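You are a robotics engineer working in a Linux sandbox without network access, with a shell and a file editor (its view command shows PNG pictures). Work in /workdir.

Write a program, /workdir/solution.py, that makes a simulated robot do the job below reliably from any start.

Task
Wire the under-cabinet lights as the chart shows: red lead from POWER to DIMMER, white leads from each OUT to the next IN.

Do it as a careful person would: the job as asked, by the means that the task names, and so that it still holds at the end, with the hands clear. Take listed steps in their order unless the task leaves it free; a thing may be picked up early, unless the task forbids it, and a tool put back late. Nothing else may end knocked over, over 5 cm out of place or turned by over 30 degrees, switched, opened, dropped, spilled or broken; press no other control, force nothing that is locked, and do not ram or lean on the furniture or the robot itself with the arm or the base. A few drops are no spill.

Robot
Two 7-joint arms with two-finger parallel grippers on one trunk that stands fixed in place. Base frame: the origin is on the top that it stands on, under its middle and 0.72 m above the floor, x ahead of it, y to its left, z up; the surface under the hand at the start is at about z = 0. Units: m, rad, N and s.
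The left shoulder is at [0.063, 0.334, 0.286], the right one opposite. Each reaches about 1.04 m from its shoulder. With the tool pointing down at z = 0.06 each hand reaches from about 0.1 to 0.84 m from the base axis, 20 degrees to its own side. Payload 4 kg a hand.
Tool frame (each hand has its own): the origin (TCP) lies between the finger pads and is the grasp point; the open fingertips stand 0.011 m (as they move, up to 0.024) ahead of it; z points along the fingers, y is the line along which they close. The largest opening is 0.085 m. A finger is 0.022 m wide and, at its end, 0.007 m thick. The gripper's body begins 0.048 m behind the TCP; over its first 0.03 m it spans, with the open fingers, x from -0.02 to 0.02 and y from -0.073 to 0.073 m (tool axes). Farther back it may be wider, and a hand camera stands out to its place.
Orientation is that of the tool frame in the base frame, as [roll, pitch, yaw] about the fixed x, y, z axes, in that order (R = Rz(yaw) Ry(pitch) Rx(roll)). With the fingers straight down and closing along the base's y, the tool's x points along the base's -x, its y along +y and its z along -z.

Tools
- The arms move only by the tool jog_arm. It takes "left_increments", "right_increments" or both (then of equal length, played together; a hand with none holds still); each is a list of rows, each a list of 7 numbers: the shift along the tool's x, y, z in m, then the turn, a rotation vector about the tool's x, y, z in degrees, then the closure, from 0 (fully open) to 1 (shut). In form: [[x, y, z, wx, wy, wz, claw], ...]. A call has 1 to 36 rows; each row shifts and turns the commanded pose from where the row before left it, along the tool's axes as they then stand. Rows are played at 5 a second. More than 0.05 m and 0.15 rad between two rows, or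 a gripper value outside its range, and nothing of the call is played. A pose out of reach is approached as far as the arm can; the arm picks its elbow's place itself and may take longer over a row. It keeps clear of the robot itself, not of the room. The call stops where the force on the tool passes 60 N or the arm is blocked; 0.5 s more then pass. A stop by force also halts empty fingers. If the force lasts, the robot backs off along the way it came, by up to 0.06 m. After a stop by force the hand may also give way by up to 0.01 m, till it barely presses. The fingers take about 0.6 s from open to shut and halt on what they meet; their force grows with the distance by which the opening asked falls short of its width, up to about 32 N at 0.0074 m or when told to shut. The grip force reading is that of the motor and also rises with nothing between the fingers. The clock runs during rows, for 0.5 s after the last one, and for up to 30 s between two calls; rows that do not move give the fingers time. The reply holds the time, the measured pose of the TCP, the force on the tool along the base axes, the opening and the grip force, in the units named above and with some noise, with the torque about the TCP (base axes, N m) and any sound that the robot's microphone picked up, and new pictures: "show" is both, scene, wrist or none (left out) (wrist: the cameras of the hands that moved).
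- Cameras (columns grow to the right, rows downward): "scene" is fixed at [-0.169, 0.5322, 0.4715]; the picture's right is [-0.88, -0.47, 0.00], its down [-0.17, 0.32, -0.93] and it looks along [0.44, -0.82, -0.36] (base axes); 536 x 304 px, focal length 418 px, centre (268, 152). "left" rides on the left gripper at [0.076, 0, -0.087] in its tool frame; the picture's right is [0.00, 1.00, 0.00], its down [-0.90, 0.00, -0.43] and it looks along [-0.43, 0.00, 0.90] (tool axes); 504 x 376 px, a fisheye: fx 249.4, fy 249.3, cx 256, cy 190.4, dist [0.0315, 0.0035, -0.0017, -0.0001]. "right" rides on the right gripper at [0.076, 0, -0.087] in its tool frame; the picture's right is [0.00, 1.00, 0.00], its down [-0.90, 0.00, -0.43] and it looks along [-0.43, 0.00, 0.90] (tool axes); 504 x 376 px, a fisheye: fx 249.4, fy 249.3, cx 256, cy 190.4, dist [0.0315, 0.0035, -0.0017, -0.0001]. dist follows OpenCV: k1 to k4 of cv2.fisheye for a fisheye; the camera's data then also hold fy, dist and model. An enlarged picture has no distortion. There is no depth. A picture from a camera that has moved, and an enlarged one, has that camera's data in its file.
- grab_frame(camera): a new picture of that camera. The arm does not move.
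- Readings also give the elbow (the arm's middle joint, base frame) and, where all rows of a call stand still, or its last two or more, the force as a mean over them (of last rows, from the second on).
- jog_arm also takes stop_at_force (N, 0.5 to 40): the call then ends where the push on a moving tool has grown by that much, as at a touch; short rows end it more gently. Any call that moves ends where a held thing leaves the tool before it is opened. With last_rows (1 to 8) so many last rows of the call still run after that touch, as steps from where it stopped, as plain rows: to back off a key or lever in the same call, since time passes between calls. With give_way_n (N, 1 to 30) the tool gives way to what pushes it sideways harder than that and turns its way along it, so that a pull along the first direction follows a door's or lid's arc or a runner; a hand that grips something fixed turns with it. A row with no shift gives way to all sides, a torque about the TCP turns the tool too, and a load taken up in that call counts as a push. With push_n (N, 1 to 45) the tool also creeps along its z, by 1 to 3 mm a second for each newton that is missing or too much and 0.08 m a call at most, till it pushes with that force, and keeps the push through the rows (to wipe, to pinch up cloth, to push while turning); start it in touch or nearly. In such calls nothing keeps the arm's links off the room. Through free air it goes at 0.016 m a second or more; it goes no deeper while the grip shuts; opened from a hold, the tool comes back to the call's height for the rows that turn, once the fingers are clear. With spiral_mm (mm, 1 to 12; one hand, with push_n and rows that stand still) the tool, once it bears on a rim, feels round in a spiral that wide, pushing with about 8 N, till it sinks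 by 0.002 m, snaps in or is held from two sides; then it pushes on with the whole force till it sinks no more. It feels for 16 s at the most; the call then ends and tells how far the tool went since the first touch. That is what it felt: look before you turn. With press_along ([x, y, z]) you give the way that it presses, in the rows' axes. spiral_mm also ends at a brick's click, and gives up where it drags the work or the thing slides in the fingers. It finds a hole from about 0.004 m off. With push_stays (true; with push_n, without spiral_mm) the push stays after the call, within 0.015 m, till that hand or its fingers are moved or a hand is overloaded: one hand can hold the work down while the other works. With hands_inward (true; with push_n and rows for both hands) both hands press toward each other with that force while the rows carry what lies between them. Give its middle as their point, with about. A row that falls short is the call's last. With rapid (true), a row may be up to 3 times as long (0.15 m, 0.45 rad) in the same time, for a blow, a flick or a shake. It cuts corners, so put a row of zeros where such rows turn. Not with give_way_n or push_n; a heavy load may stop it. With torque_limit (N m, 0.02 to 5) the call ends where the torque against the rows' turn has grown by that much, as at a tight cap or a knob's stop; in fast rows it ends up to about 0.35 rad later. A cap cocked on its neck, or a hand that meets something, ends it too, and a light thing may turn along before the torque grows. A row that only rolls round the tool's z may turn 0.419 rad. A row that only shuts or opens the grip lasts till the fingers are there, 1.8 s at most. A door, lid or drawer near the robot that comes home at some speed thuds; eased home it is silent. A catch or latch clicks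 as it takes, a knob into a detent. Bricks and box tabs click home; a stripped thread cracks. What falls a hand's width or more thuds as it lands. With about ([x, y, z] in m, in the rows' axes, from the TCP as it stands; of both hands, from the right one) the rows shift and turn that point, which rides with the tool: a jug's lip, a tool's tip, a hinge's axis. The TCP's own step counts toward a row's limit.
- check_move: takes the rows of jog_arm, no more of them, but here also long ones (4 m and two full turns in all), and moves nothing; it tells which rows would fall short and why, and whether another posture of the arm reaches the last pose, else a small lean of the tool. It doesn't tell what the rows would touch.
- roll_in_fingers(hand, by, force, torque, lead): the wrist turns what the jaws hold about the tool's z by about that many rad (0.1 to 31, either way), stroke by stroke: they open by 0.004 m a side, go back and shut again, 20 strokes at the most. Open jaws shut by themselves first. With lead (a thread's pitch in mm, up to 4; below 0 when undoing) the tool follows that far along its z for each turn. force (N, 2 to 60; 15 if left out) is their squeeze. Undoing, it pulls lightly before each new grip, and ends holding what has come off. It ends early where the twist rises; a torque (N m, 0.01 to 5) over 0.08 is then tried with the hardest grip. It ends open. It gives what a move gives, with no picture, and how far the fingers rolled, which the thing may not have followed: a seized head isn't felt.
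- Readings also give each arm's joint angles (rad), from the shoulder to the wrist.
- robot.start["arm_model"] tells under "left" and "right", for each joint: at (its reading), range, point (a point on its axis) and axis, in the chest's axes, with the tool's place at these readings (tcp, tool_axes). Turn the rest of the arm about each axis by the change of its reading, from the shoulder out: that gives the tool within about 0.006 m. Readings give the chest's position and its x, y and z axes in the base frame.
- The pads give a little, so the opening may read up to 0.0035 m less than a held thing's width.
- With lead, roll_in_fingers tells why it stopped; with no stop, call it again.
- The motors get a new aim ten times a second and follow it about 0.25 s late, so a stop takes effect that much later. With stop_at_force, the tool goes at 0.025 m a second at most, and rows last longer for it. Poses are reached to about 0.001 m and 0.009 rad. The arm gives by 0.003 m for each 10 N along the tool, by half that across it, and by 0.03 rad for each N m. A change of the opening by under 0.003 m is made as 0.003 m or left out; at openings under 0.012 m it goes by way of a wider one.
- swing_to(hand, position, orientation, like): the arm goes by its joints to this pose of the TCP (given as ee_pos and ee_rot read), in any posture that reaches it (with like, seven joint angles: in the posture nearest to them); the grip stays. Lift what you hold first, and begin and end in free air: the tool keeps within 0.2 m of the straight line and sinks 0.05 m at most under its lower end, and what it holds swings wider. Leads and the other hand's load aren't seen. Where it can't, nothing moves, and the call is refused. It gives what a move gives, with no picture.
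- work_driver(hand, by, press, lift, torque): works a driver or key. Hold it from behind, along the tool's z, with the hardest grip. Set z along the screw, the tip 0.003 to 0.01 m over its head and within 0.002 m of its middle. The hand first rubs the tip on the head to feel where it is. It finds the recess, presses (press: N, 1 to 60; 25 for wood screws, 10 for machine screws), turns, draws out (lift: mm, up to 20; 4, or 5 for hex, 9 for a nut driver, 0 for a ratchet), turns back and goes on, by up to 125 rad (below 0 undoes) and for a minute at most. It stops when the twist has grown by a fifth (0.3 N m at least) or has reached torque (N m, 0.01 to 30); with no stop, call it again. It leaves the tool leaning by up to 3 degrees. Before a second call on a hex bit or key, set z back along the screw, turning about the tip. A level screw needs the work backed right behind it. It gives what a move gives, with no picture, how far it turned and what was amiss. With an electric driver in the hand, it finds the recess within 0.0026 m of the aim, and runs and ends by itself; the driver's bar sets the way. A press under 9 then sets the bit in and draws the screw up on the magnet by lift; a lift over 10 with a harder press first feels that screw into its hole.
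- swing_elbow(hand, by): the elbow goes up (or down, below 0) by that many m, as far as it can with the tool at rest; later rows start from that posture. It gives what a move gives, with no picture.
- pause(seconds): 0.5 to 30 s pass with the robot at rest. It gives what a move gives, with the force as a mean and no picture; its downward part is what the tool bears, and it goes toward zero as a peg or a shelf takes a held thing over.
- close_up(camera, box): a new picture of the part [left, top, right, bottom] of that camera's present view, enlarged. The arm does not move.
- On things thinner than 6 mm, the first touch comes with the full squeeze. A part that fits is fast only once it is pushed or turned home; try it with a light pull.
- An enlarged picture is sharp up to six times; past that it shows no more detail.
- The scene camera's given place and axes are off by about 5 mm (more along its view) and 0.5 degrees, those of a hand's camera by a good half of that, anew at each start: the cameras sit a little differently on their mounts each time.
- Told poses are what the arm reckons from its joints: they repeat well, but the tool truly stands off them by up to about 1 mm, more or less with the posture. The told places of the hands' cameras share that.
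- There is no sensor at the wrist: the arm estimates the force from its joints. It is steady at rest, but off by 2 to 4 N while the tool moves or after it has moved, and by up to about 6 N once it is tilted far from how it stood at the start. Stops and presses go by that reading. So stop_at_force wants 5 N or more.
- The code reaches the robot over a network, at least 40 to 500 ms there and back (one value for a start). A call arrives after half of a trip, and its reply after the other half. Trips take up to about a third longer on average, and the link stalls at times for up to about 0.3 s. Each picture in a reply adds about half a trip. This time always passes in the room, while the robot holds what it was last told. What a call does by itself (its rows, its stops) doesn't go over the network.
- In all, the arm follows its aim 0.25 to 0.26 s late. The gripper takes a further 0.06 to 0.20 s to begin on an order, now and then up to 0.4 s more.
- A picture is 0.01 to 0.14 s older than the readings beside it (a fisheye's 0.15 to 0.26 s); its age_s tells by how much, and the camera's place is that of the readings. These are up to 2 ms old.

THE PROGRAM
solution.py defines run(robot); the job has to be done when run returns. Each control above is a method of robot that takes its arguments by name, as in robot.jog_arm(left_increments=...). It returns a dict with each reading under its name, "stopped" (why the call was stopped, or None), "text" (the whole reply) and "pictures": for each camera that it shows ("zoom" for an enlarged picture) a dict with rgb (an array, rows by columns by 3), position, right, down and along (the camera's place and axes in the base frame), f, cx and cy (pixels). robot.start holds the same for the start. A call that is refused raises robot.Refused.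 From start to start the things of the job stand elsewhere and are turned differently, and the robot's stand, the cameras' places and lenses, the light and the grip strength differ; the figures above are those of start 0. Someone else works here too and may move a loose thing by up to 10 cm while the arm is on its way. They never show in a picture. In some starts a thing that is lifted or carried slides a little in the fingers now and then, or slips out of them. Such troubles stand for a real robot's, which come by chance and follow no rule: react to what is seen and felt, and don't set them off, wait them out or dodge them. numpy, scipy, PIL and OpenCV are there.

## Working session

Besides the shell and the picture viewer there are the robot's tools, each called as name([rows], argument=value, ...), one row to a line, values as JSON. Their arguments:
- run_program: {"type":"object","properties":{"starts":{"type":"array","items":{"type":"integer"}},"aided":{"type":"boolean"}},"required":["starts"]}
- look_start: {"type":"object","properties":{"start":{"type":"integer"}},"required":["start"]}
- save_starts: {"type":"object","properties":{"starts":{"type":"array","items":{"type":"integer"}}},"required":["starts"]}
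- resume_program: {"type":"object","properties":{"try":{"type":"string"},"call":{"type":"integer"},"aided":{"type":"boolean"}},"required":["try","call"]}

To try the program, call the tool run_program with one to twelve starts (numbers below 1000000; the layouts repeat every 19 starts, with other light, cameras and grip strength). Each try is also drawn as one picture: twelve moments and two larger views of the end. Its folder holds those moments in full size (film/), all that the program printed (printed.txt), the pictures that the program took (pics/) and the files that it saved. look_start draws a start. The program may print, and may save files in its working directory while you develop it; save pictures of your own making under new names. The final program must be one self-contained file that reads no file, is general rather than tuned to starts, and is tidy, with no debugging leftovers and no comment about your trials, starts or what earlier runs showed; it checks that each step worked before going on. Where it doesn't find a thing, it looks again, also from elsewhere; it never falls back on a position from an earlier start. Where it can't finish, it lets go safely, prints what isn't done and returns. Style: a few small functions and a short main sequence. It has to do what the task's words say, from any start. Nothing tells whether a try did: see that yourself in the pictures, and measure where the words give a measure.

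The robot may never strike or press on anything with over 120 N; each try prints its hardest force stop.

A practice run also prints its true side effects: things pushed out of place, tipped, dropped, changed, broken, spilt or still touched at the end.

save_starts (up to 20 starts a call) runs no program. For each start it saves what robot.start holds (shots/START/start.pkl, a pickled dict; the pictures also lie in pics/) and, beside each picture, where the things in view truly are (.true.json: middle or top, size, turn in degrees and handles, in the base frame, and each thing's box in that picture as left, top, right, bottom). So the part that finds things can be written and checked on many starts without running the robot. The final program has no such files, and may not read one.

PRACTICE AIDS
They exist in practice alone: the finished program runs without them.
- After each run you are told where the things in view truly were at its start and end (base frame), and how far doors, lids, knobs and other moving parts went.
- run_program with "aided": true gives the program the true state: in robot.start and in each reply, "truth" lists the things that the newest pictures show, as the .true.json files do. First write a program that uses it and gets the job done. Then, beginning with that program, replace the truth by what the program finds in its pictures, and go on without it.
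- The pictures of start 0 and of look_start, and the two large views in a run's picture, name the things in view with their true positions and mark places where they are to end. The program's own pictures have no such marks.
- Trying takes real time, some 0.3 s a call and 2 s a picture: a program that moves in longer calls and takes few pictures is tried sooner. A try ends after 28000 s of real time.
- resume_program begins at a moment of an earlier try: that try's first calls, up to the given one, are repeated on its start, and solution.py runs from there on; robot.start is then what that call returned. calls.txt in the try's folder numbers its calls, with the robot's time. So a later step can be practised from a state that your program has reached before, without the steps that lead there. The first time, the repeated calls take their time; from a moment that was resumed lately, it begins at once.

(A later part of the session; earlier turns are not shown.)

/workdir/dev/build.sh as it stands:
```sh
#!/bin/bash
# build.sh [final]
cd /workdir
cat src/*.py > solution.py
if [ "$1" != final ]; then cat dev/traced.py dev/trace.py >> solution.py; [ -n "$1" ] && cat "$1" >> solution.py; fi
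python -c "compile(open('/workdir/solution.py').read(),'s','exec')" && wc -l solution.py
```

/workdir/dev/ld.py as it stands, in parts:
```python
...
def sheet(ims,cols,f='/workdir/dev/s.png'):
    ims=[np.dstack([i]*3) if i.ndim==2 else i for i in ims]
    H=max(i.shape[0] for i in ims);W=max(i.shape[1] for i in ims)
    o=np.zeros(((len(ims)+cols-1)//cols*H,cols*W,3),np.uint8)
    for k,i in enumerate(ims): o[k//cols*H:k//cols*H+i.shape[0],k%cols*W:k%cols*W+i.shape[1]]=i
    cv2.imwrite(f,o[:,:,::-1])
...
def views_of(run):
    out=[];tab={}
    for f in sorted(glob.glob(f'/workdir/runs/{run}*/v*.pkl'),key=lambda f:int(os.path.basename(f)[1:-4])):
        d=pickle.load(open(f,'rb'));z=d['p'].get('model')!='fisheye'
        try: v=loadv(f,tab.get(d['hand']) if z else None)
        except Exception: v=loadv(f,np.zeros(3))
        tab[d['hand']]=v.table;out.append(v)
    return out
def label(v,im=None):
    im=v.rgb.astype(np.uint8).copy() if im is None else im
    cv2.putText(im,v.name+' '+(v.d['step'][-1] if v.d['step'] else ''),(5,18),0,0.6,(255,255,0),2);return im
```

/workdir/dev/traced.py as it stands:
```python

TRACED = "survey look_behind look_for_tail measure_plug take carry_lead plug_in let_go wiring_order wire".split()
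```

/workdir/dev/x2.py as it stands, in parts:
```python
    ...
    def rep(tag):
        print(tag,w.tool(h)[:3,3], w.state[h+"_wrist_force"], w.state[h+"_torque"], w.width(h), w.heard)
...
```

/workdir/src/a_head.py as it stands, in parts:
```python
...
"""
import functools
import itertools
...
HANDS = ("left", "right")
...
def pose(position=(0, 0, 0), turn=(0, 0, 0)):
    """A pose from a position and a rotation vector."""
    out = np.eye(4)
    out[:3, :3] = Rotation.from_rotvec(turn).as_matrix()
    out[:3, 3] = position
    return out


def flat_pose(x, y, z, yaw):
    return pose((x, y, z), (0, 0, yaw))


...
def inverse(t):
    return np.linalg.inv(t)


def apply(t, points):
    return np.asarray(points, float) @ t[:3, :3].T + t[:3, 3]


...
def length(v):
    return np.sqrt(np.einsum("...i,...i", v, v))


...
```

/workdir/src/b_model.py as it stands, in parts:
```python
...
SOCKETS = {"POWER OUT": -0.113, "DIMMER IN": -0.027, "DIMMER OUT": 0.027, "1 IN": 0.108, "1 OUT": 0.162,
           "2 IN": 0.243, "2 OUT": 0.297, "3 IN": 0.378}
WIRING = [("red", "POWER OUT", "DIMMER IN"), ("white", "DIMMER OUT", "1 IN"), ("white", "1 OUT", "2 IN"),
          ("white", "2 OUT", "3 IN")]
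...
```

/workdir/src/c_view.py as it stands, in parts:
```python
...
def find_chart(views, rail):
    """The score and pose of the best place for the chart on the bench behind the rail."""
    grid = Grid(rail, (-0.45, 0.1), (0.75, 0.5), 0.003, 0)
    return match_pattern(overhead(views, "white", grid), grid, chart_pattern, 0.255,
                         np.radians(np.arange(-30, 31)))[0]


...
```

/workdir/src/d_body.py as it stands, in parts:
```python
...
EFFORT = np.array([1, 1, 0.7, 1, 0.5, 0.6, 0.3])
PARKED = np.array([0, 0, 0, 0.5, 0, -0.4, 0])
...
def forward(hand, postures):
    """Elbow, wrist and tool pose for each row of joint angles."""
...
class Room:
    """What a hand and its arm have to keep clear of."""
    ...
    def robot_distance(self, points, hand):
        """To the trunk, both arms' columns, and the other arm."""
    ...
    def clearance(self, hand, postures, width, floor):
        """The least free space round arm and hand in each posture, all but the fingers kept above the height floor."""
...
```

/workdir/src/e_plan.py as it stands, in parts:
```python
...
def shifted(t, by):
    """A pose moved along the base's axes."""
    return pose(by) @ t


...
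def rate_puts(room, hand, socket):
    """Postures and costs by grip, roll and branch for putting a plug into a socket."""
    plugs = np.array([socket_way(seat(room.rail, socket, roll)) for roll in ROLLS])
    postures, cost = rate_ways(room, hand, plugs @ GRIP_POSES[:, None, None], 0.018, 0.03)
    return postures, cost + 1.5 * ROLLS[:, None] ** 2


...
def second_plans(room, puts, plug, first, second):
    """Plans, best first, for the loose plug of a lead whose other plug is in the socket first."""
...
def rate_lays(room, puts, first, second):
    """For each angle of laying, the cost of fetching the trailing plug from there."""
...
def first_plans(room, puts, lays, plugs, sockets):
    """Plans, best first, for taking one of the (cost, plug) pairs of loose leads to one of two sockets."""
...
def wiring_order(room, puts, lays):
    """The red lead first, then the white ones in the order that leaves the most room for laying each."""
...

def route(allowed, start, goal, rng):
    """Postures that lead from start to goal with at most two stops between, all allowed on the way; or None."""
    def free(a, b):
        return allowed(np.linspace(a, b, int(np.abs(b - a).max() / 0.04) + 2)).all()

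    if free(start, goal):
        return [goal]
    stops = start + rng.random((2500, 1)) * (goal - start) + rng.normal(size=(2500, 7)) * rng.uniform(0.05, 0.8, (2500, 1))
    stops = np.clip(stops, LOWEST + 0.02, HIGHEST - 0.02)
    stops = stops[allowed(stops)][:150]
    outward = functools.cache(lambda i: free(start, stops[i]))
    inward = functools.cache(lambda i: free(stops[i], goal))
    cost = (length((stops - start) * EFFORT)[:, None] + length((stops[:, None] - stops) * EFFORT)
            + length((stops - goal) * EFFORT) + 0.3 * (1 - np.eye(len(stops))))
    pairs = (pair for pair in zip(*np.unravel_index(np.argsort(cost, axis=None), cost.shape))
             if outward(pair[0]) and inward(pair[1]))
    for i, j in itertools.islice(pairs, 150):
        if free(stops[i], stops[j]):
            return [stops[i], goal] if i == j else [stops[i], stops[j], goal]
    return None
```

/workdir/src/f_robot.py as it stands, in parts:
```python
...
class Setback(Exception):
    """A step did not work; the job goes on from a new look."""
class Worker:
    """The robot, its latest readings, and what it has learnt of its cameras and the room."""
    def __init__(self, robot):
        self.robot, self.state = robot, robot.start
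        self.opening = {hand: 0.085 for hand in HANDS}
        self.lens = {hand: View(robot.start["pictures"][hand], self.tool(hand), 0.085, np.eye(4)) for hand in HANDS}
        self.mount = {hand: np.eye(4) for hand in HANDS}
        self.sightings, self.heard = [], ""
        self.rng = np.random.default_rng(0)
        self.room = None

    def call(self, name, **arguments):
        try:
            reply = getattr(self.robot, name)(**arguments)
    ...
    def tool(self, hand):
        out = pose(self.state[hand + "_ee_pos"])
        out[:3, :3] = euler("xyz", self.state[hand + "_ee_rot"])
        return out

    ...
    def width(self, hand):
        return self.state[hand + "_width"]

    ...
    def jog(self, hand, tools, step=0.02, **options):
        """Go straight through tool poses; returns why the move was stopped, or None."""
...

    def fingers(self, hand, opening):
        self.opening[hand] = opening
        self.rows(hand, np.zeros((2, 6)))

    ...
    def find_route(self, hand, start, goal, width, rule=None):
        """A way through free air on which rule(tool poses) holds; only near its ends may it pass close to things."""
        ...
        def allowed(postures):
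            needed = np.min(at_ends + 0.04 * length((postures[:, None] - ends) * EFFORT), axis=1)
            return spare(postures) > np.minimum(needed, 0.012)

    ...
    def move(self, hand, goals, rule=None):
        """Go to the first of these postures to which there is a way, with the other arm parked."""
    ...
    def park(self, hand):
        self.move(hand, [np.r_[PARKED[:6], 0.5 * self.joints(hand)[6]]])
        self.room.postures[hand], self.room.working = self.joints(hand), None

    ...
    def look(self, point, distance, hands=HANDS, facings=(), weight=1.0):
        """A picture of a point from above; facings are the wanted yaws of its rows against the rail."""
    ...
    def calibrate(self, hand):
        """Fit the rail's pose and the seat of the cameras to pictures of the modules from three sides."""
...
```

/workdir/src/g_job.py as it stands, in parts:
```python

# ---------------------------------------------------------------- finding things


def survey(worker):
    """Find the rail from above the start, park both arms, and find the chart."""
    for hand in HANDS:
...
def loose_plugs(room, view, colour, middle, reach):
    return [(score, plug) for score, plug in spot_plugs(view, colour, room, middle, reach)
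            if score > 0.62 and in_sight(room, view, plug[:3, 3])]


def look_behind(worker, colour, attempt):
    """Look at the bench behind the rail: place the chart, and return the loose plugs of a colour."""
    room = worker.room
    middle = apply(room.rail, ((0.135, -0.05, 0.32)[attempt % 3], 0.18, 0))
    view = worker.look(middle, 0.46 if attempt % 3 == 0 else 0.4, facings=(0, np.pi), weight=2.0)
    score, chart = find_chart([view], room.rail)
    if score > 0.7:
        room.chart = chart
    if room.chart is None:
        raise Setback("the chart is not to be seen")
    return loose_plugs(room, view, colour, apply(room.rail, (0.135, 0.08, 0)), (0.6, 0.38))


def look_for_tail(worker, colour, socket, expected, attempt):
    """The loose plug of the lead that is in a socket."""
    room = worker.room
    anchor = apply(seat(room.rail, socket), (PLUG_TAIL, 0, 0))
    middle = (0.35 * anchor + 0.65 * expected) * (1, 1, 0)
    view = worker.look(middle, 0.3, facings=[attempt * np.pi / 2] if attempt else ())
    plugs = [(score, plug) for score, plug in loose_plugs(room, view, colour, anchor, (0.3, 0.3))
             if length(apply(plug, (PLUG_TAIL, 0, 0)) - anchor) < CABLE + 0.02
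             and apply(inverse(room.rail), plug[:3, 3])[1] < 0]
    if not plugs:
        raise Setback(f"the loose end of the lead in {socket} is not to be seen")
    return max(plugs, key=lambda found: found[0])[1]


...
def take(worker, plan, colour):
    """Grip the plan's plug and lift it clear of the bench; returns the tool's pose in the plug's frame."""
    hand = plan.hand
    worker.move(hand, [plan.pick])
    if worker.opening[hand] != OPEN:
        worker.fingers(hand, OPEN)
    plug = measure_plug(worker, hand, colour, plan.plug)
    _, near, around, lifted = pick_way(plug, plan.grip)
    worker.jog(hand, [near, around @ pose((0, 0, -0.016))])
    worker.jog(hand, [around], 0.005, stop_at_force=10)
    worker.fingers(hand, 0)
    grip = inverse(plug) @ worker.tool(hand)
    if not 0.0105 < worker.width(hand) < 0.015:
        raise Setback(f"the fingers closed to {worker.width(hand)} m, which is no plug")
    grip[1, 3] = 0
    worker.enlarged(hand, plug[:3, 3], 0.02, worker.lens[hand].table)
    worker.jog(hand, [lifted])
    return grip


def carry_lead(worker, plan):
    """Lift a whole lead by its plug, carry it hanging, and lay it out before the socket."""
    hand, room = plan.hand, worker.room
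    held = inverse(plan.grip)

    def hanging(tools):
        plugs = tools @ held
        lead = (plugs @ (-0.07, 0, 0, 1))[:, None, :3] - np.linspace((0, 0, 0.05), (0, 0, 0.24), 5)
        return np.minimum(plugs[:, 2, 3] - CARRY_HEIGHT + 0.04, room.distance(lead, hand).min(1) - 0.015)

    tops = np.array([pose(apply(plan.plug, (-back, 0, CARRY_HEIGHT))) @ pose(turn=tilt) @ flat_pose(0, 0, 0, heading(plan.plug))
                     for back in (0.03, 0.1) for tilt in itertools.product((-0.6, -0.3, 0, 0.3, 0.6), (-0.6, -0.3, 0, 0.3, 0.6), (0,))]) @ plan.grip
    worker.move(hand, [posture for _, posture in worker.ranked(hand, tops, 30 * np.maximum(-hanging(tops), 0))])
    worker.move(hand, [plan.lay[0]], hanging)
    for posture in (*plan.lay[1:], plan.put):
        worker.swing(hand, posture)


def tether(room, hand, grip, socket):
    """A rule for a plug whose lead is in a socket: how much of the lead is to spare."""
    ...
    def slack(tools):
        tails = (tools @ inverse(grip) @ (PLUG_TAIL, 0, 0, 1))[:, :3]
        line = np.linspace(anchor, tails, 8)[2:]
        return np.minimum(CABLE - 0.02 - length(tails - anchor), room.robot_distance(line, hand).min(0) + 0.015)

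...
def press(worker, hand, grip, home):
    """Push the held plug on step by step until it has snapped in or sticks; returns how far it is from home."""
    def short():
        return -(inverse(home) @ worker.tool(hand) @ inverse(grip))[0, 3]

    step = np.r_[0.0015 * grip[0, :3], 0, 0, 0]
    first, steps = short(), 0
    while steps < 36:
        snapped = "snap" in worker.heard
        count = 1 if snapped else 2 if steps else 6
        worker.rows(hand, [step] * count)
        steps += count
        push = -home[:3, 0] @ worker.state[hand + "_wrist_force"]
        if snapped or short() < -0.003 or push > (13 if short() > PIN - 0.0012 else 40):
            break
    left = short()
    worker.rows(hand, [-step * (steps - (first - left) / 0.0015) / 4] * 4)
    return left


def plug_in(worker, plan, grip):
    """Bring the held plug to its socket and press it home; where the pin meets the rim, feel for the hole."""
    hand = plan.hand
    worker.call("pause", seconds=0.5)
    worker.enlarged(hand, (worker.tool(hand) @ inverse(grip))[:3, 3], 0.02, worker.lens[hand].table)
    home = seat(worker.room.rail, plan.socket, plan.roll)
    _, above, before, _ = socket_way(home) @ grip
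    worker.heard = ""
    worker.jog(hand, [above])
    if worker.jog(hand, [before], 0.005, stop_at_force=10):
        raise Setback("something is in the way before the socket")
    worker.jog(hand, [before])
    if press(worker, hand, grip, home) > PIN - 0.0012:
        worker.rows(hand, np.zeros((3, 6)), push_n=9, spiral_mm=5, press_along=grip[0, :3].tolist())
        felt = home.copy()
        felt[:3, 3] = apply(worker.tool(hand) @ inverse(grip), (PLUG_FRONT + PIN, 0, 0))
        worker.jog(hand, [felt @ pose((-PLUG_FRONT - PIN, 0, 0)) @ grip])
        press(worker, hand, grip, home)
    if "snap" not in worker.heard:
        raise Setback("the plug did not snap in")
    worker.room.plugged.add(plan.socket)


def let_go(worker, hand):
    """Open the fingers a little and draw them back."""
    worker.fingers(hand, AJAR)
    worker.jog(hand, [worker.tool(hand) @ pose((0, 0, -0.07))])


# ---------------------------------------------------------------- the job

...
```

```bash
cd /workdir && python - <<'E'
p='src/e_plan.py'
s=open(p).read()
a=s.index("def route(")
s=s[:a]+'''def advance(allowed, start, goal):
    """The last allowed posture on the straight line from start to goal."""
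    line = np.linspace(start, goal, int(np.abs(goal - start).max() / 0.04) + 2)
    blocked = np.flatnonzero(~allowed(line[1:]))
    return line[blocked[0]] if len(blocked) else goal


def grow(allowed, tree, target):
    """Extend the nearest of a tree's paths toward a target; returns the new path."""
    path = tree[np.argmin(length((np.array([path[-1] for path in tree]) - target) * EFFORT))]
    end = advance(allowed, path[-1], target)
    if np.abs(end - path[-1]).max() > 0.02:
        tree.append(path + [end])
    return path + [end]


def shorten(allowed, path, rng):
    """The path with its detours and needless stops cut out."""
    for _ in range(60 if len(path) > 2 else 0):
        i, j = np.sort(rng.integers(len(path) - 1, size=2))
        a, b = (path[k] + rng.random() * (path[k + 1] - path[k]) for k in (i, j))
        if i < j and advance(allowed, a, b) is b:
            path = path[:i + 1] + [a, b] + path[j + 1:]
    stops, here = [], 0
    while here < len(path) - 1:
        here = next(k for k in range(len(path) - 1, here, -1)
                    if k == here + 1 or advance(allowed, path[here], path[k]) is path[k])
        stops.append(path[here])
    return stops


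def route(allowed, start, goal, rng):
    """Stops that lead from start to goal through allowed postures, by two random trees that meet; or None."""
    if advance(allowed, start, goal) is goal:
        return [goal]
    targets = start + rng.uniform(-0.2, 1.2, (4000, 1)).clip(0, 1) * (goal - start)
    targets += rng.normal(size=(4000, 7)) * rng.uniform(0.1, 0.9, (4000, 1)) * (1, 1, 0.5, 1, 0.5, 1, 1.5)
    trees = [[start]], [[goal]]
    for k, target in enumerate(targets[allowed(targets)][:500]):
        one = grow(allowed, trees[k % 2], target)
        other = grow(allowed, trees[1 - k % 2], one[-1])
        if other[-1] is one[-1]:
            return shorten(allowed, (one + other[-2::-1])[::1 - 2 * (k % 2)], rng)
    return None
'''
open(p,'w').write(s)
E
sed -i 's/^import functools$//' src/a_head.py && sed -i '8{/^$/d}' src/a_head.py && head -16 src/a_head.py
cat > dev/t17.py <<'E'
exec(open('/workdir/dev/ld.py').read())
import time
V=views_of('018_start0');v=[x for x in V if x.name=='v084'][0];d=v.d
def fake(d):
    w=Worker.__new__(Worker);w.state=d['st'];w.rng=np.random.default_rng(0)
    w.room=Room(d['rail'],{h:PARKED.copy() for h in HANDS});w.room.chart=d['chart'];w.room.plugged=d['plugged'];w.room.working=d['hand'];return w
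w=fake(d);room=w.room
q=np.array([2.21, 0.35, -0.1, 2.36, 0.07, 0.43, 1.53])
for i in range(4):
    t=time.time();r=w.find_route('right',q,np.r_[PARKED[:6],0.7],0.022);print(r and np.array(r).round(2),time.time()-t)
puts={(h,s):rate_puts(room,h,s) for h in HANDS for s in ['POWER OUT','DIMMER IN']}
plug=room.rail@flat_pose(0.0269,-0.2573,0.0065,np.radians(-54))
P=second_plans(room,puts,plug,'DIMMER IN','POWER OUT');p=P[0];print(p.put)
for i in range(4):
    t=time.time();r=w.find_route('right',q,p.put,0.013,tether(room,'right',p.grip,'DIMMER IN'));print(r and np.array(r).round(2),time.time()-t)
E
python dev/t17.py
```

```text
"""Wire the under-cabinet lights: red lead POWER -> DIMMER, white leads from each OUT to the next IN.

Poses are 4 x 4 matrices in the base frame.
Rail frame: origin on the table under the middle of the dimmer's front, x toward light 3, y into the sockets.
Plug frame: origin in the middle of its body, x toward the pin, z up when it lies flat.
Chart frame: origin in the middle of its front foot, x along the foot, y toward its back.
"""
import itertools
from dataclasses import dataclass

import cv2
import numpy as np
from scipy import ndimage
from scipy.optimize import least_squares
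from scipy.spatial.transform import Rotation

[[ 2.09 -0.13 -0.11  2.4  -0.07  0.59  1.27]
 [ 1.74 -0.47  0.01  2.27 -0.13  0.93  0.84]
 [ 0.    0.    0.    0.5   0.   -0.4   0.7 ]] 0.30252528190612793
[[ 2.25 -0.26 -0.26  1.72  0.31 -0.15  0.99]
 [ 2.04 -0.71 -0.06  1.98  0.56 -0.66  0.58]
 [ 0.    0.    0.    0.5   0.   -0.4   0.7 ]] 0.918797492980957
[[ 2.21 -0.28 -0.32  1.27  0.1   0.52  1.08]
 [ 1.98 -0.34 -0.35  0.86 -0.05  0.63  1.16]
 [ 0.    0.    0.    0.5   0.   -0.4   0.7 ]] 0.39961838722229004
[[ 2.65 -0.23 -0.05  0.72  0.13  0.48  2.78]
 [ 0.    0.    0.    0.5   0.   -0.4   0.7 ]] 0.28089261054992676
[ 1.4394  0.4605 -0.      2.0279 -0.      0.6533 -1.312 ]
None 0.9115679264068604
None 0.9947171211242676
None 0.9386155605316162
None 0.8736300468444824
```

```bash
cd /workdir && cat >> dev/t17.py <<'E'
rule=tether(room,'right',p.grip,'DIMMER IN')
L=np.linspace(q,p.put,15);T=forward('right',L)[2]
print(np.c_[T[:,:3,3],room.clearance('right',L,0.013,0.04),rule(T)].round(3))
_route=route
def route(allowed,a,b,rng):
    targets = a + rng.uniform(-0.2, 1.2, (4000, 1)).clip(0, 1) * (b - a)
    targets += rng.normal(size=(4000, 7)) * rng.uniform(0.1, 0.9, (4000, 1)) * (1, 1, 0.5, 1, 0.5, 1, 1.5)
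    print(allowed(targets).sum())
w.find_route('right',q,p.put,0.013,rule)
E
python dev/t17.py | tail -17
```

```text
None 0.9352738857269287
[[-0.124 -0.123  0.087  0.034 -0.003]
 [-0.115 -0.106  0.088  0.016  0.012]
 [-0.105 -0.089  0.089 -0.003  0.025]
 [-0.094 -0.073  0.09  -0.021  0.027]
 [-0.081 -0.058  0.091 -0.038  0.023]
 [-0.067 -0.043  0.092 -0.051  0.018]
 [-0.052 -0.029  0.093 -0.056  0.013]
 [-0.035 -0.016  0.095 -0.062  0.007]
 [-0.018 -0.003  0.096 -0.061  0.001]
 [ 0.001  0.008  0.097 -0.042 -0.002]
 [ 0.021  0.018  0.098 -0.02   0.003]
 [ 0.042  0.027  0.1   -0.007  0.015]
 [ 0.064  0.034  0.101 -0.002  0.015]
 [ 0.086  0.04   0.103  0.016  0.018]
 [ 0.11   0.045  0.104  0.038  0.04 ]]
164
```

```bash
cd /workdir && python - <<'E'
p='src/e_plan.py'
s=open(p).read()
a=s.index("def route(")
s=s[:a]+'''def route(allowed, start, goal, rng):
    """Stops that lead from start to goal through allowed postures, by two random trees that meet; or None."""
    if advance(allowed, start, goal) is goal:
        return [goal]
    trees = [[start]], [[goal]]
    for k in range(500):
        own, other = trees[k % 2], trees[1 - k % 2]
        base = own[rng.integers(len(own))][-1]
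        targets = base + rng.uniform(0, 0.6) * (other[0][0] - base)
        targets = targets + rng.normal(size=(24, 7)) * rng.uniform(0.1, 0.6) * (1, 1, 0.5, 1, 0.5, 1, 2)
        out = grow(allowed, own, targets[np.argmax(allowed(targets))])
        back = grow(allowed, other, out[-1])
        if back[-1] is out[-1]:
            return shorten(allowed, (out + back[-2::-1])[::1 - 2 * (k % 2)], rng)
    return None
'''
open(p,'w').write(s)
p='src/g_job.py'
s=open(p).read()
s=s.replace("room.robot_distance(line, hand).min(0) + 0.015)","room.robot_distance(line, hand).min(0) + 0.03)")
open(p,'w').write(s)
E
sed -i '/^rule=tether/,$d' dev/t17.py; python dev/t17.py
```

```text
[[ 2.14 -0.38 -0.42  1.24  0.42  0.61  0.59]
 [ 1.88 -0.41 -0.39  1.2   0.45  0.62  0.58]
 [ 0.56 -0.4  -0.18  0.88  0.41  0.33  0.57]
 [ 0.    0.    0.    0.5   0.   -0.4   0.7 ]] 0.2730979919433594
[[ 2.19 -0.09 -0.43  0.9   0.07  0.37  1.84]
 [ 0.    0.    0.    0.5   0.   -0.4   0.7 ]] 1.0852744579315186
[[ 2.63 -0.55 -0.09  1.45  0.18  0.53  1.97]
 [ 0.    0.    0.    0.5   0.   -0.4   0.7 ]] 0.26570606231689453
[[ 1.74 -0.59 -0.17  2.17 -0.2   1.23  1.54]
 [ 0.    0.    0.    0.5   0.   -0.4   0.7 ]] 0.2675347328186035
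[ 1.4394  0.4605 -0.      2.0279 -0.      0.6533 -1.312 ]
[[ 2.03  0.14 -0.03  2.37  0.01  0.72  1.16]
 [ 1.68  0.25  0.15  2.5  -0.09  0.6   0.8 ]
 [ 1.57  0.11  0.16  2.45 -0.11  0.5   0.55]
 [ 1.44  0.46 -0.    2.03 -0.    0.65 -1.31]] 0.33075857162475586
[[ 1.78  0.22 -0.13  2.41 -0.03  0.6   1.17]
 [ 1.45  0.13 -0.17  2.44 -0.13  0.76  0.83]
 [ 1.48  0.12 -0.06  2.44  0.    0.66  0.75]
 [ 1.48  0.28 -0.01  2.25  0.03  0.62 -0.13]
 [ 1.44  0.46 -0.    2.03 -0.    0.65 -1.31]] 0.48795151710510254
[[ 1.88  0.23 -0.17  2.43  0.32  0.86  0.74]
 [ 1.79  0.32  0.15  2.37  0.13  0.72  1.18]
 [ 1.71  0.28  0.29  2.33 -0.01  0.67  1.23]
 [ 1.66  0.2   0.35  2.29 -0.12  0.66  1.13]
 [ 1.44  0.46 -0.    2.03 -0.    0.65 -1.31]] 0.979621171951294
[[ 1.85  0.34 -0.11  2.49  0.06  0.53  0.98]
 [ 1.64  0.33  0.03  2.37  0.15  0.5   1.71]
 [ 1.59  0.33  0.05  2.32  0.16  0.52  1.81]
 [ 1.36  0.33  0.01  2.26  0.12  0.55  1.26]
 [ 1.44  0.46 -0.    2.03 -0.    0.65 -1.31]] 0.48445940017700195
```

```bash
cd /workdir && cat > dev/t18.py <<'E'
exec(open('/workdir/dev/ld.py').read())
V=[v for v in views_of(sys.argv[1]) if v.fisheye is None and v.d['step'][-1] in ('take','plug_in')]
print(V[0].rgb.shape,V[0].focal)
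sheet([label(v,cv2.resize(v.rgb.astype(np.uint8),(240,240),interpolation=cv2.INTER_AREA)) for v in V],6)
E
python dev/t18.py 018_start5
```

```text
(504, 504, 3) [1415.5 1415.5]
```

View /workdir/dev/s.png

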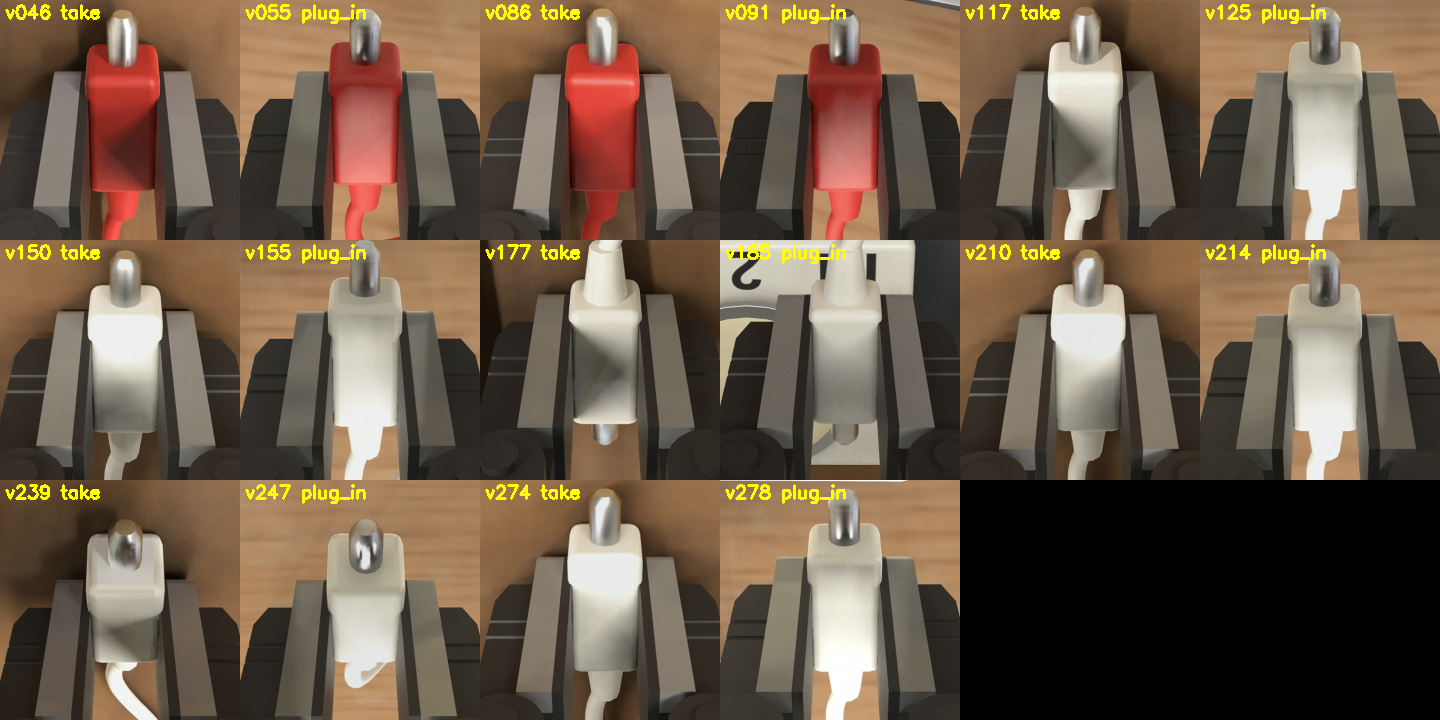

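```bash
cd /workdir && python - <<'E'
p='src/f_robot.py'
s=open(p).read()
s=s.replace('''        self.room = None

''','''        self.room = None
        self.stray, self.tried = None, []

''',1)
s=s.replace('''    def fingers(self, hand, opening):''','''    def force(self, hand):
        return np.array(self.state[hand + "_wrist_force"])

    def creep(self, hand, tool):
        """Go slowly to a tool pose; returns False if something firm is in the way."""
        before = self.force(hand)
        for _ in range(3):
            if not self.jog(hand, [tool], 0.005, stop_at_force=10):
                return True
            if length(self.force(hand) - before) > 6:
                break
        return length(self.tool(hand)[:3, 3] - tool[:3, 3]) < 0.0015

    def fingers(self, hand, opening):''')
open(p,'w').write(s)

p='src/g_job.py'
s=open(p).read()
a=s.index("def look_behind("); b=s.index("def look_for_tail(")
s=s[:a]+'''def look_over(worker, colour, place):
    """Look down on a place of the bench: find the chart if it shows, and return the loose plugs of a colour."""
    room = worker.room
    view = worker.look(apply(room.rail, (*place, 0)), 0.46 if place == PLACES[0] else 0.38, facings=(0, np.pi), weight=2.0)
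    score, chart = find_chart([view], room.rail)
    if score > 0.7:
        room.chart = chart
    return loose_plugs(room, view, colour, apply(room.rail, (0.135, 0.08, 0)), (0.64, 0.42))


'''+s[b:]
s=s.replace('''# ---------------------------------------------------------------- finding things

''','''# ---------------------------------------------------------------- finding things

PLACES = [(0.135, 0.18), (0.135, -0.1), (-0.1, 0.18), (0.38, 0.18), (-0.15, -0.15), (0.42, -0.15)]

''')
s=s.replace('''def look_for_tail(worker, colour, socket, expected, attempt):''','''def look_for_tail(worker, colour, socket, attempt):''')
s=s.replace("0.65 * expected)","0.65 * worker.stray)")
s=s.replace('''    worker.jog(hand, [around], 0.005, stop_at_force=10)
''','''    worker.tried.append(plug[:3, 3])
    if not worker.creep(hand, around):
        raise Setback("the fingers do not get round the plug")
''')
s=s.replace('''    if worker.jog(hand, [before], 0.005, stop_at_force=10):
''','''    if not worker.creep(hand, before):
''')
s=s.replace('worker.state[hand + "_wrist_force"]','worker.force(hand)')
s=s.replace('''    worker.move(hand, [plan.lay[0]], hanging)
''','''    worker.move(hand, [plan.lay[0]], hanging)
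    worker.stray = (worker.tool(hand) @ held)[:3, 3] - 0.04 * room.rail[:3, 1]
''')
a=s.index("# ---------------------------------------------------------------- the job")
s=s[:a]+'''def give_back(worker, plan):
    """Free the hand after a setback; a plug that it still holds is first brought down to the bench."""
    hand = plan.hand
    plug = worker.tool(hand) @ inverse(plan.grip)
    if worker.opening[hand] == 0 and worker.width(hand) > 0.002:
        if plug[2, 3] < 0.04:
            worker.jog(hand, [plug @ pose((-0.006, 0, 0)) @ plan.grip], 0.003)
        else:
            worker.move(hand, [plan.pick])
            worker.creep(hand, shifted(plan.plug, (0, 0, 0.006)) @ plan.grip)
            worker.stray = plan.plug[:3, 3]
    elif worker.opening[hand] == 0:
        worker.stray = plug[:3, 3]
    let_go(worker, hand)


# ---------------------------------------------------------------- the job


def carry_out(worker, plan, colour, carry):
    """Take the plan's plug, carry it to its socket and plug it in; the hand is free afterwards in any case."""
    worker.calibrate(plan.hand)
    worker.move(plan.hand, [plan.pick])
    try:
        grip = take(worker, plan, colour)
        carry(grip)
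        plug_in(worker, plan, grip)
    except Setback:
        give_back(worker, plan)
        raise
    let_go(worker, plan.hand)


def plug_first(worker, puts, lays, colour, sockets, attempt):
    """Find a loose lead and put one of its plugs into one of two sockets."""
    room = worker.room
    places = PLACES if worker.stray is None else [tuple(apply(inverse(room.rail), worker.stray)[:2])] + PLACES
    plugs = [(1 - score + 0.7 * sum(length(plug[:3, 3] - spot) < 0.02 for spot in worker.tried)
              - 3 * (apply(inverse(room.rail), plug[:3, 3])[1] < 0), plug)
             for score, plug in look_over(worker, colour, places[max(attempt - 1, 0) % len(places)])]
    plans = first_plans(room, puts, lays, plugs, sockets) if plugs and room.chart is not None else []
    if not plans:
        raise Setback(f"no {colour} plug is to be seen that a hand can take")
    carry_out(worker, plans[0], colour, lambda grip: carry_lead(worker, plans[0]))


def plug_second(worker, puts, colour, first, second, attempt):
    """Find the loose end of the lead in the first socket and put it into the second."""
    room = worker.room
    plans = second_plans(room, puts, look_for_tail(worker, colour, first, attempt), first, second)
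    if not plans:
        raise Setback("no hand can take the loose end where it lies")
    plan = plans[0]
    carry_out(worker, plan, colour, lambda grip: worker.move(plan.hand, [plan.put], tether(room, plan.hand, grip, first)))


def keep_trying(step, times):
    """Call step(attempt) until it goes through; returns whether it did."""
    for attempt in range(times):
        try:
            step(attempt)
            return True
        except Setback as setback:
            print("setback:", setback)
    return False


def wire(worker, puts, lays, colour, sockets):
    """Put one lead between two sockets."""
    worker.stray, worker.tried = None, []
    if keep_trying(lambda attempt: plug_first(worker, puts, lays, colour, sockets, attempt), 4):
        first, second = sorted(sockets, key=lambda socket: socket not in worker.room.plugged)
        return keep_trying(lambda attempt: plug_second(worker, puts, colour, first, second, attempt), 4)
    return False


def run(robot):
    worker = Worker(robot)
    survey(worker)
    room = worker.room
    look_over(worker, "red", PLACES[0])
    worker.calibrate(room.working)
    puts = {(hand, socket): rate_puts(room, hand, socket) for hand in HANDS for socket in SOCKETS}
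    lays = {a: rate_lays(room, puts, a, b) for _, *pair in WIRING for a, b in (pair, pair[::-1])}
    for colour, *sockets in wiring_order(room, puts, lays):
        if not wire(worker, puts, lays, colour, sockets):
            break
    worker.park(room.working)
'''
s=s.replace('''    hand = plan.hand
    worker.move(hand, [plan.pick])
    if worker.opening''','''    hand = plan.hand
    if worker.opening''')
open(p,'w').write(s)
E
sed -i 's/look_behind/look_over/; s/wiring_order wire/wiring_order give_back/' dev/traced.py; dev/build.sh
cat > dev/rep.sh <<'E'
#!/bin/bash
# rep.sh RUN : short report
for d in /workdir/runs/$1*; do echo "== $(basename $d) $(tail -1 $d/printed.txt)"
grep -h "^!!\|REFUSED\|stopped" $d/log.txt | cut -c1-${2:-170} | uniq
grep -h "   press [0-9]" $d/log.txt | python -c "
import sys,re
o=[]
for l in sys.stdin:
    p=re.findall(r'(-?\d+\.\d):(-?\d+)(\*?)',l);e=re.search(r'end \[(.*?)\]',l).group(1).split()
    o.append(f\"{max(int(x[1]) for x in p[:-2] or p)}N{'' if p[-1][2] else ' NOSNAP'}({e[0]},{e[1]},{e[2]})\")
print('  ',*o)"
done
E
chmod +x dev/rep.sh
```

```text
1304 solution.py
```

run_program(starts=[0,2,3,4,7,8,9,10])

```text
start 0: the program ran to its end; ended at 637 s after 347 calls; force stops 0; side effects: undercab red lead is still touched; picture: runs/020_start0/film.png
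truly, at the start (base frame, m): red lead middle [0.319, -0.402, 0.003]; red plug middle [0.299, -0.272, 0.007], turned -22.0 degrees; red plug middle [0.339, -0.532, 0.007], turned -6.0 degrees; white lead middle [0.238, 0.029, 0.003]; white plug middle [0.212, 0.158, 0.007], turned -10.0 degrees; white plug middle [0.264, -0.101, 0.007], turned -27.0 degrees; white lead middle [0.336, -0.031, 0.003]; white plug middle [0.343, 0.1, 0.007], turned -25.0 degrees; white plug middle [0.329, -0.163, 0.007], turned -42.0 degrees; white lead middle [0.372, -0.357, 0.003]; white plug middle [0.343, -0.228, 0.007], turned -9.0 degrees; white plug middle [0.401, -0.485, 0.007], turned -26.0 degrees; wiring chart middle [0.509, -0.156, 0.133], turned -95.0 degrees
truly, at the end (base frame, m): red lead middle [0.048, -0.025, 0.038]; red plug middle [0.098, 0.043, 0.026], turned -102.0 degrees; red plug middle [0.109, -0.042, 0.025], turned 103.0 degrees; white lead middle [0.238, 0.029, 0.003]; white plug middle [0.264, -0.101, 0.007], turned -27.0 degrees; white lead middle [0.001, -0.233, 0.01]; white plug middle [0.132, -0.229, 0.025], turned -86.0 degrees; white plug middle [-0.132, -0.231, 0.007], turned 81.0 degrees; white lead middle [0.284, -0.273, 0.02]; white plug middle [0.375, -0.228, 0.007], turned 26.0 degrees; white plug middle [0.158, -0.281, 0.025], turned 49.0 degrees
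setback: the plug did not snap in
setback: the plug did not snap in
setback: no free way for the left arm
setback: no free way for the left arm
setback: no free way for the left arm
setback: no free way for the left arm
END t 637.3 calls 347 plugged 3

start 2: the program ran to its end; ended at 547 s after 319 calls; force stops 0; side effects: none; picture: runs/020_start2/film.png
truly, at the start (base frame, m): red lead middle [0.3, -0.405, 0.003]; red plug middle [0.299, -0.273, 0.007], turned -30.0 degrees; red plug middle [0.302, -0.536, 0.007], turned -14.0 degrees; white lead middle [0.264, -0.07, 0.003]; white plug middle [0.264, 0.062, 0.007], turned -22.0 degrees; white plug middle [0.264, -0.202, 0.007], turned -39.0 degrees; white lead middle [0.325, -0.038, 0.003]; white plug middle [0.33, 0.094, 0.007], turned -24.0 degrees; white plug middle [0.32, -0.17, 0.007], turned -41.0 degrees; white lead middle [0.347, -0.442, 0.003]; white plug middle [0.351, -0.31, 0.007], turned -23.0 degrees; white plug middle [0.344, -0.573, 0.007], turned -40.0 degrees; wiring chart middle [0.508, -0.227, 0.133], turned -83.0 degrees
truly, at the end (base frame, m): red lead middle [0.053, -0.06, 0.013]; red plug middle [0.125, -0.086, 0.025], turned -172.0 degrees; red plug middle [0.118, 0.0, 0.025], turned 23.0 degrees; white lead middle [0.097, -0.381, 0.013]; white plug middle [0.14, -0.276, 0.025], turned -83.0 degrees; white plug middle [0.106, -0.508, 0.009], turned -160.0 degrees; white lead middle [0.064, -0.196, 0.014]; white plug middle [0.13, -0.14, 0.026], turned -176.0 degrees; white plug middle [0.136, -0.221, 0.025], turned 91.0 degrees; white lead middle [0.347, -0.442, 0.003]; white plug middle [0.351, -0.31, 0.007], turned -23.0 degrees; white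 plug middle [0.344, -0.573, 0.007], turned -40.0 degrees
setback: the loose end of the lead in POWER OUT is not to be seen
setback: the plug did not snap in
setback: the plug did not snap in
setback: what lies there is not a plug lying flat
setback: what lies there is not a plug lying flat
END t 546.8 calls 319 plugged 5

start 3: the program ran to its end; ended at 481 s after 287 calls; force stops 0; side effects: none; picture: runs/020_start3/film.png
truly, at the start (base frame, m): red lead middle [0.353, -0.326, 0.003]; red plug middle [0.336, -0.196, 0.007], turned -23.0 degrees; red plug middle [0.37, -0.457, 0.007], turned -7.0 degrees; white lead middle [0.29, 0.039, 0.003]; white plug middle [0.262, 0.167, 0.007], turned -9.0 degrees; white plug middle [0.319, -0.09, 0.007], turned -26.0 degrees; white lead middle [0.286, 0.152, 0.003]; white plug middle [0.226, 0.269, 0.007], turned 5.0 degrees; white plug middle [0.347, 0.035, 0.007], turned -11.0 degrees; white lead middle [0.401, -0.209, 0.003]; white plug middle [0.366, -0.082, 0.007], turned -6.0 degrees; white plug middle [0.436, -0.336, 0.007], turned -23.0 degrees; wiring chart middle [0.52, -0.03, 0.133], turned -73.0 degrees
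truly, at the end (base frame, m): red plug middle [0.13, 0.095, 0.025], turned 102.0 degrees; red plug middle [0.146, 0.011, 0.025], turned -1.0 degrees; white lead middle [0.152, -0.366, 0.024]; white plug middle [0.225, -0.386, 0.025], turned -78.0 degrees; white plug middle [0.209, -0.307, 0.025], turned 104.0 degrees; white lead middle [0.128, -0.239, 0.019]; white plug middle [0.198, -0.254, 0.025], turned -140.0 degrees; white plug middle [0.183, -0.174, 0.025], turned 133.0 degrees; white lead middle [0.097, -0.104, 0.013]; white plug middle [0.157, -0.042, 0.025], turned -123.0 degrees; white plug middle [0.172, -0.122, 0.025], turned 125.0 degrees
END t 481.1 calls 287 plugged 8

start 4: the program ran to its end; ended at 255 s after 124 calls; force stops 0; side effects: undercab red lead is still touched; picture: runs/020_start4/film.png
truly, at the start (base frame, m): red lead middle [0.422, -0.135, 0.003]; red plug middle [0.341, -0.031, 0.007], turned 7.0 degrees; red plug middle [0.503, -0.238, 0.007], turned 23.0 degrees; white lead middle [0.223, 0.147, 0.003]; white plug middle [0.144, 0.251, 0.007], turned 16.0 degrees; white plug middle [0.304, 0.042, 0.007], turned -1.0 degrees; white lead middle [0.282, 0.146, 0.003]; white plug middle [0.209, 0.255, 0.007], turned 12.0 degrees; white plug middle [0.356, 0.037, 0.007], turned -5.0 degrees; white lead middle [0.495, -0.09, 0.003]; white plug middle [0.415, 0.014, 0.007], turned 16.0 degrees; white plug middle [0.576, -0.194, 0.007], turned -1.0 degrees; wiring chart middle [0.493, 0.14, 0.133], turned -49.0 degrees
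truly, at the end (base frame, m): red lead middle [0.048, 0.005, 0.04]; red plug middle [0.059, 0.096, 0.025], turned -102.0 degrees; red plug middle [0.11, 0.018, 0.027], turned -30.0 degrees; white lead middle [0.223, 0.147, 0.003]; white plug middle [0.144, 0.251, 0.007], turned 16.0 degrees; white plug middle [0.304, 0.042, 0.007], turned -1.0 degrees; white lead middle [0.282, 0.146, 0.003]; white plug middle [0.209, 0.255, 0.007], turned 12.0 degrees; white plug middle [0.356, 0.037, 0.007], turned -5.0 degrees; white lead middle [0.495, -0.09, 0.003]; white plug middle [0.415, 0.014, 0.007], turned 16.0 degrees; white plug middle [0.576, -0.194, 0.007], turned -1.0 degrees
setback: the plug did not snap in
setback: no hand can take the loose end where it lies
setback: no hand can take the loose end where it lies
setback: no hand can take the loose end where it lies
END t 254.8 calls 124 plugged 1

start 7: the program ran to its end; ended at 534 s after 296 calls; force stops 0; side effects: none; picture: runs/020_start7/film.png
truly, at the start (base frame, m): red lead middle [0.524, -0.227, 0.003]; red plug middle [0.429, -0.137, 0.007], turned 16.0 degrees; red plug middle [0.62, -0.318, 0.007], turned 32.0 degrees; white lead middle [0.192, 0.123, 0.003]; white plug middle [0.098, 0.216, 0.007], turned 24.0 degrees; white plug middle [0.286, 0.031, 0.007], turned 7.0 degrees; white lead middle [0.27, 0.099, 0.003]; white plug middle [0.187, 0.201, 0.007], turned 17.0 degrees; white plug middle [0.354, -0.003, 0.007], turned 0.0 degrees; white lead middle [0.539, -0.166, 0.003]; white plug middle [0.453, -0.067, 0.007], turned 19.0 degrees; white plug middle [0.626, -0.265, 0.007], turned 2.0 degrees; wiring chart middle [0.503, 0.135, 0.133], turned -36.0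 degrees
truly, at the end (base frame, m): red lead middle [0.081, -0.058, 0.012]; red plug middle [0.098, 0.028, 0.025], turned 10.0 degrees; red plug middle [0.155, -0.037, 0.025], turned -143.0 degrees; white lead middle [0.172, -0.162, 0.012]; white plug middle [0.243, -0.139, 0.024], turned 33.0 degrees; white plug middle [0.19, -0.078, 0.024], turned -127.0 degrees; white lead middle [0.347, -0.366, 0.013]; white plug middle [0.42, -0.343, 0.025], turned -168.0 degrees; white plug middle [0.367, -0.282, 0.025], turned -132.0 degrees; white lead middle [0.257, -0.263, 0.013]; white plug middle [0.278, -0.18, 0.025], turned 23.0 degrees; white plug middle [0.331, -0.241, 0.025], turned -12.0 degrees
END t 533.8 calls 296 plugged 8

start 8: the program ran to its end; ended at 444 s after 301 calls; force stops 0; side effects: none; picture: runs/020_start8/film.png
truly, at the start (base frame, m): red lead middle [0.218, -0.015, 0.003]; red plug middle [0.346, 0.018, 0.007], turned -106.0 degrees; red plug middle [0.091, -0.048, 0.007], turned -91.0 degrees; white lead middle [0.602, -0.002, 0.004]; white plug middle [0.717, 0.063, 0.007], turned -149.0 degrees; white plug middle [0.488, -0.067, 0.007], turned 115.0 degrees; white lead middle [0.677, 0.018, 0.003]; white plug middle [0.806, 0.042, 0.007], turned -77.0 degrees; white plug middle [0.547, -0.006, 0.007], turned 175.0 degrees; white lead middle [0.269, -0.081, 0.003]; white plug middle [0.386, -0.022, 0.007], turned -85.0 degrees; white plug middle [0.152, -0.141, 0.007], turned -102.0 degrees; wiring chart middle [0.558, -0.212, 0.133], turned -162.0 degrees
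truly, at the end (base frame, m): red lead middle [0.585, 0.266, 0.013]; red plug middle [0.652, 0.209, 0.025], turned 89.0 degrees; red plug middle [0.568, 0.192, 0.025], turned 88.0 degrees; white lead middle [0.187, 0.188, 0.013]; white plug middle [0.25, 0.129, 0.025], turned 92.0 degrees; white plug middle [0.171, 0.114, 0.025], turned 46.0 degrees; white lead middle [0.319, 0.215, 0.013]; white plug middle [0.383, 0.155, 0.025], turned -167.0 degrees; white plug middle [0.303, 0.14, 0.025], turned 153.0 degrees; white lead middle [0.451, 0.24, 0.013]; white plug middle [0.515, 0.182, 0.024], turned -77.0 degrees; white plug middle [0.435, 0.166, 0.025], turned -24.0 degrees
setback: the loose end of the lead in DIMMER IN is not to be seen
setback: something is in the way before the socket
END t 444.1 calls 301 plugged 8

start 9: the program ran to its end; ended at 606 s after 301 calls; force stops 0; side effects: none; picture: runs/020_start9/film.png
truly, at the start (base frame, m): red lead middle [0.503, -0.191, 0.003]; red plug middle [0.409, -0.098, 0.007], turned 14.0 degrees; red plug middle [0.596, -0.284, 0.007], turned 30.0 degrees; white lead middle [0.267, 0.064, 0.003]; white plug middle [0.179, 0.162, 0.007], turned 21.0 degrees; white plug middle [0.357, -0.033, 0.007], turned 4.0 degrees; white lead middle [0.294, 0.102, 0.003]; white plug middle [0.215, 0.207, 0.007], turned 15.0 degrees; white plug middle [0.374, -0.003, 0.007], turned -2.0 degrees; white lead middle [0.532, -0.031, 0.003]; white plug middle [0.41, 0.018, 0.007], turned 47.0 degrees; white plug middle [0.655, -0.08, 0.007], turned 30.0 degrees; wiring chart middle [0.509, 0.166, 0.133], turned -37.0 degrees
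truly, at the end (base frame, m): red lead middle [0.107, -0.077, 0.013]; red plug middle [0.125, 0.009, 0.025], turned -98.0 degrees; red plug middle [0.181, -0.057, 0.025], turned 58.0 degrees; white lead middle [0.195, -0.181, 0.014]; white plug middle [0.269, -0.159, 0.025], turned -144.0 degrees; white plug middle [0.216, -0.098, 0.025], turned 137.0 degrees; white lead middle [0.37, -0.386, 0.013]; white plug middle [0.392, -0.303, 0.025], turned -97.0 degrees; white plug middle [0.444, -0.365, 0.025], turned 35.0 degrees; white lead middle [0.282, -0.283, 0.013]; white plug middle [0.304, -0.2, 0.025], turned 0.0 degrees; white plug middle [0.357, -0.262, 0.025], turned 13.0 degrees
END t 605.7 calls 301 plugged 8

start 10: the program ran to its end; ended at 467 s after 279 calls; force stops 0; side effects: none; picture: runs/020_start10/film.png
truly, at the start (base frame, m): red lead middle [0.291, -0.043, 0.003]; red plug middle [0.422, -0.032, 0.007], turned -116.0 degrees; red plug middle [0.16, -0.055, 0.007], turned -100.0 degrees; white lead middle [0.662, -0.037, 0.003]; white plug middle [0.793, -0.023, 0.007], turned -106.0 degrees; white plug middle [0.531, -0.051, 0.007], turned -123.0 degrees; white lead middle [0.757, -0.104, 0.003]; white plug middle [0.884, -0.139, 0.007], turned -127.0 degrees; white plug middle [0.629, -0.07, 0.007], turned -144.0 degrees; white lead middle [0.467, -0.159, 0.003]; white plug middle [0.598, -0.146, 0.007], turned -106.0 degrees; white plug middle [0.336, -0.173, 0.007], turned -123.0 degrees; wiring chart middle [0.635, -0.311, 0.133], turned -180.0 degrees
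truly, at the end (base frame, m): red lead middle [0.685, 0.179, 0.014]; red plug middle [0.75, 0.124, 0.025], turned 12.0 degrees; red plug middle [0.665, 0.117, 0.025], turned -89.0 degrees; white lead middle [0.42, 0.166, 0.014]; white plug middle [0.476, 0.101, 0.025], turned 124.0 degrees; white plug middle [0.396, 0.094, 0.025], turned -99.0 degrees; white lead middle [0.286, 0.155, 0.014]; white plug middle [0.342, 0.089, 0.025], turned 145.0 degrees; white plug middle [0.261, 0.082, 0.025], turned -86.0 degrees; white lead middle [0.553, 0.177, 0.014]; white plug middle [0.611, 0.112, 0.025], turned 130.0 degrees; white plug middle [0.53, 0.105, 0.025], turned -103.0 degrees
END t 466.7 calls 279 plugged 8
```

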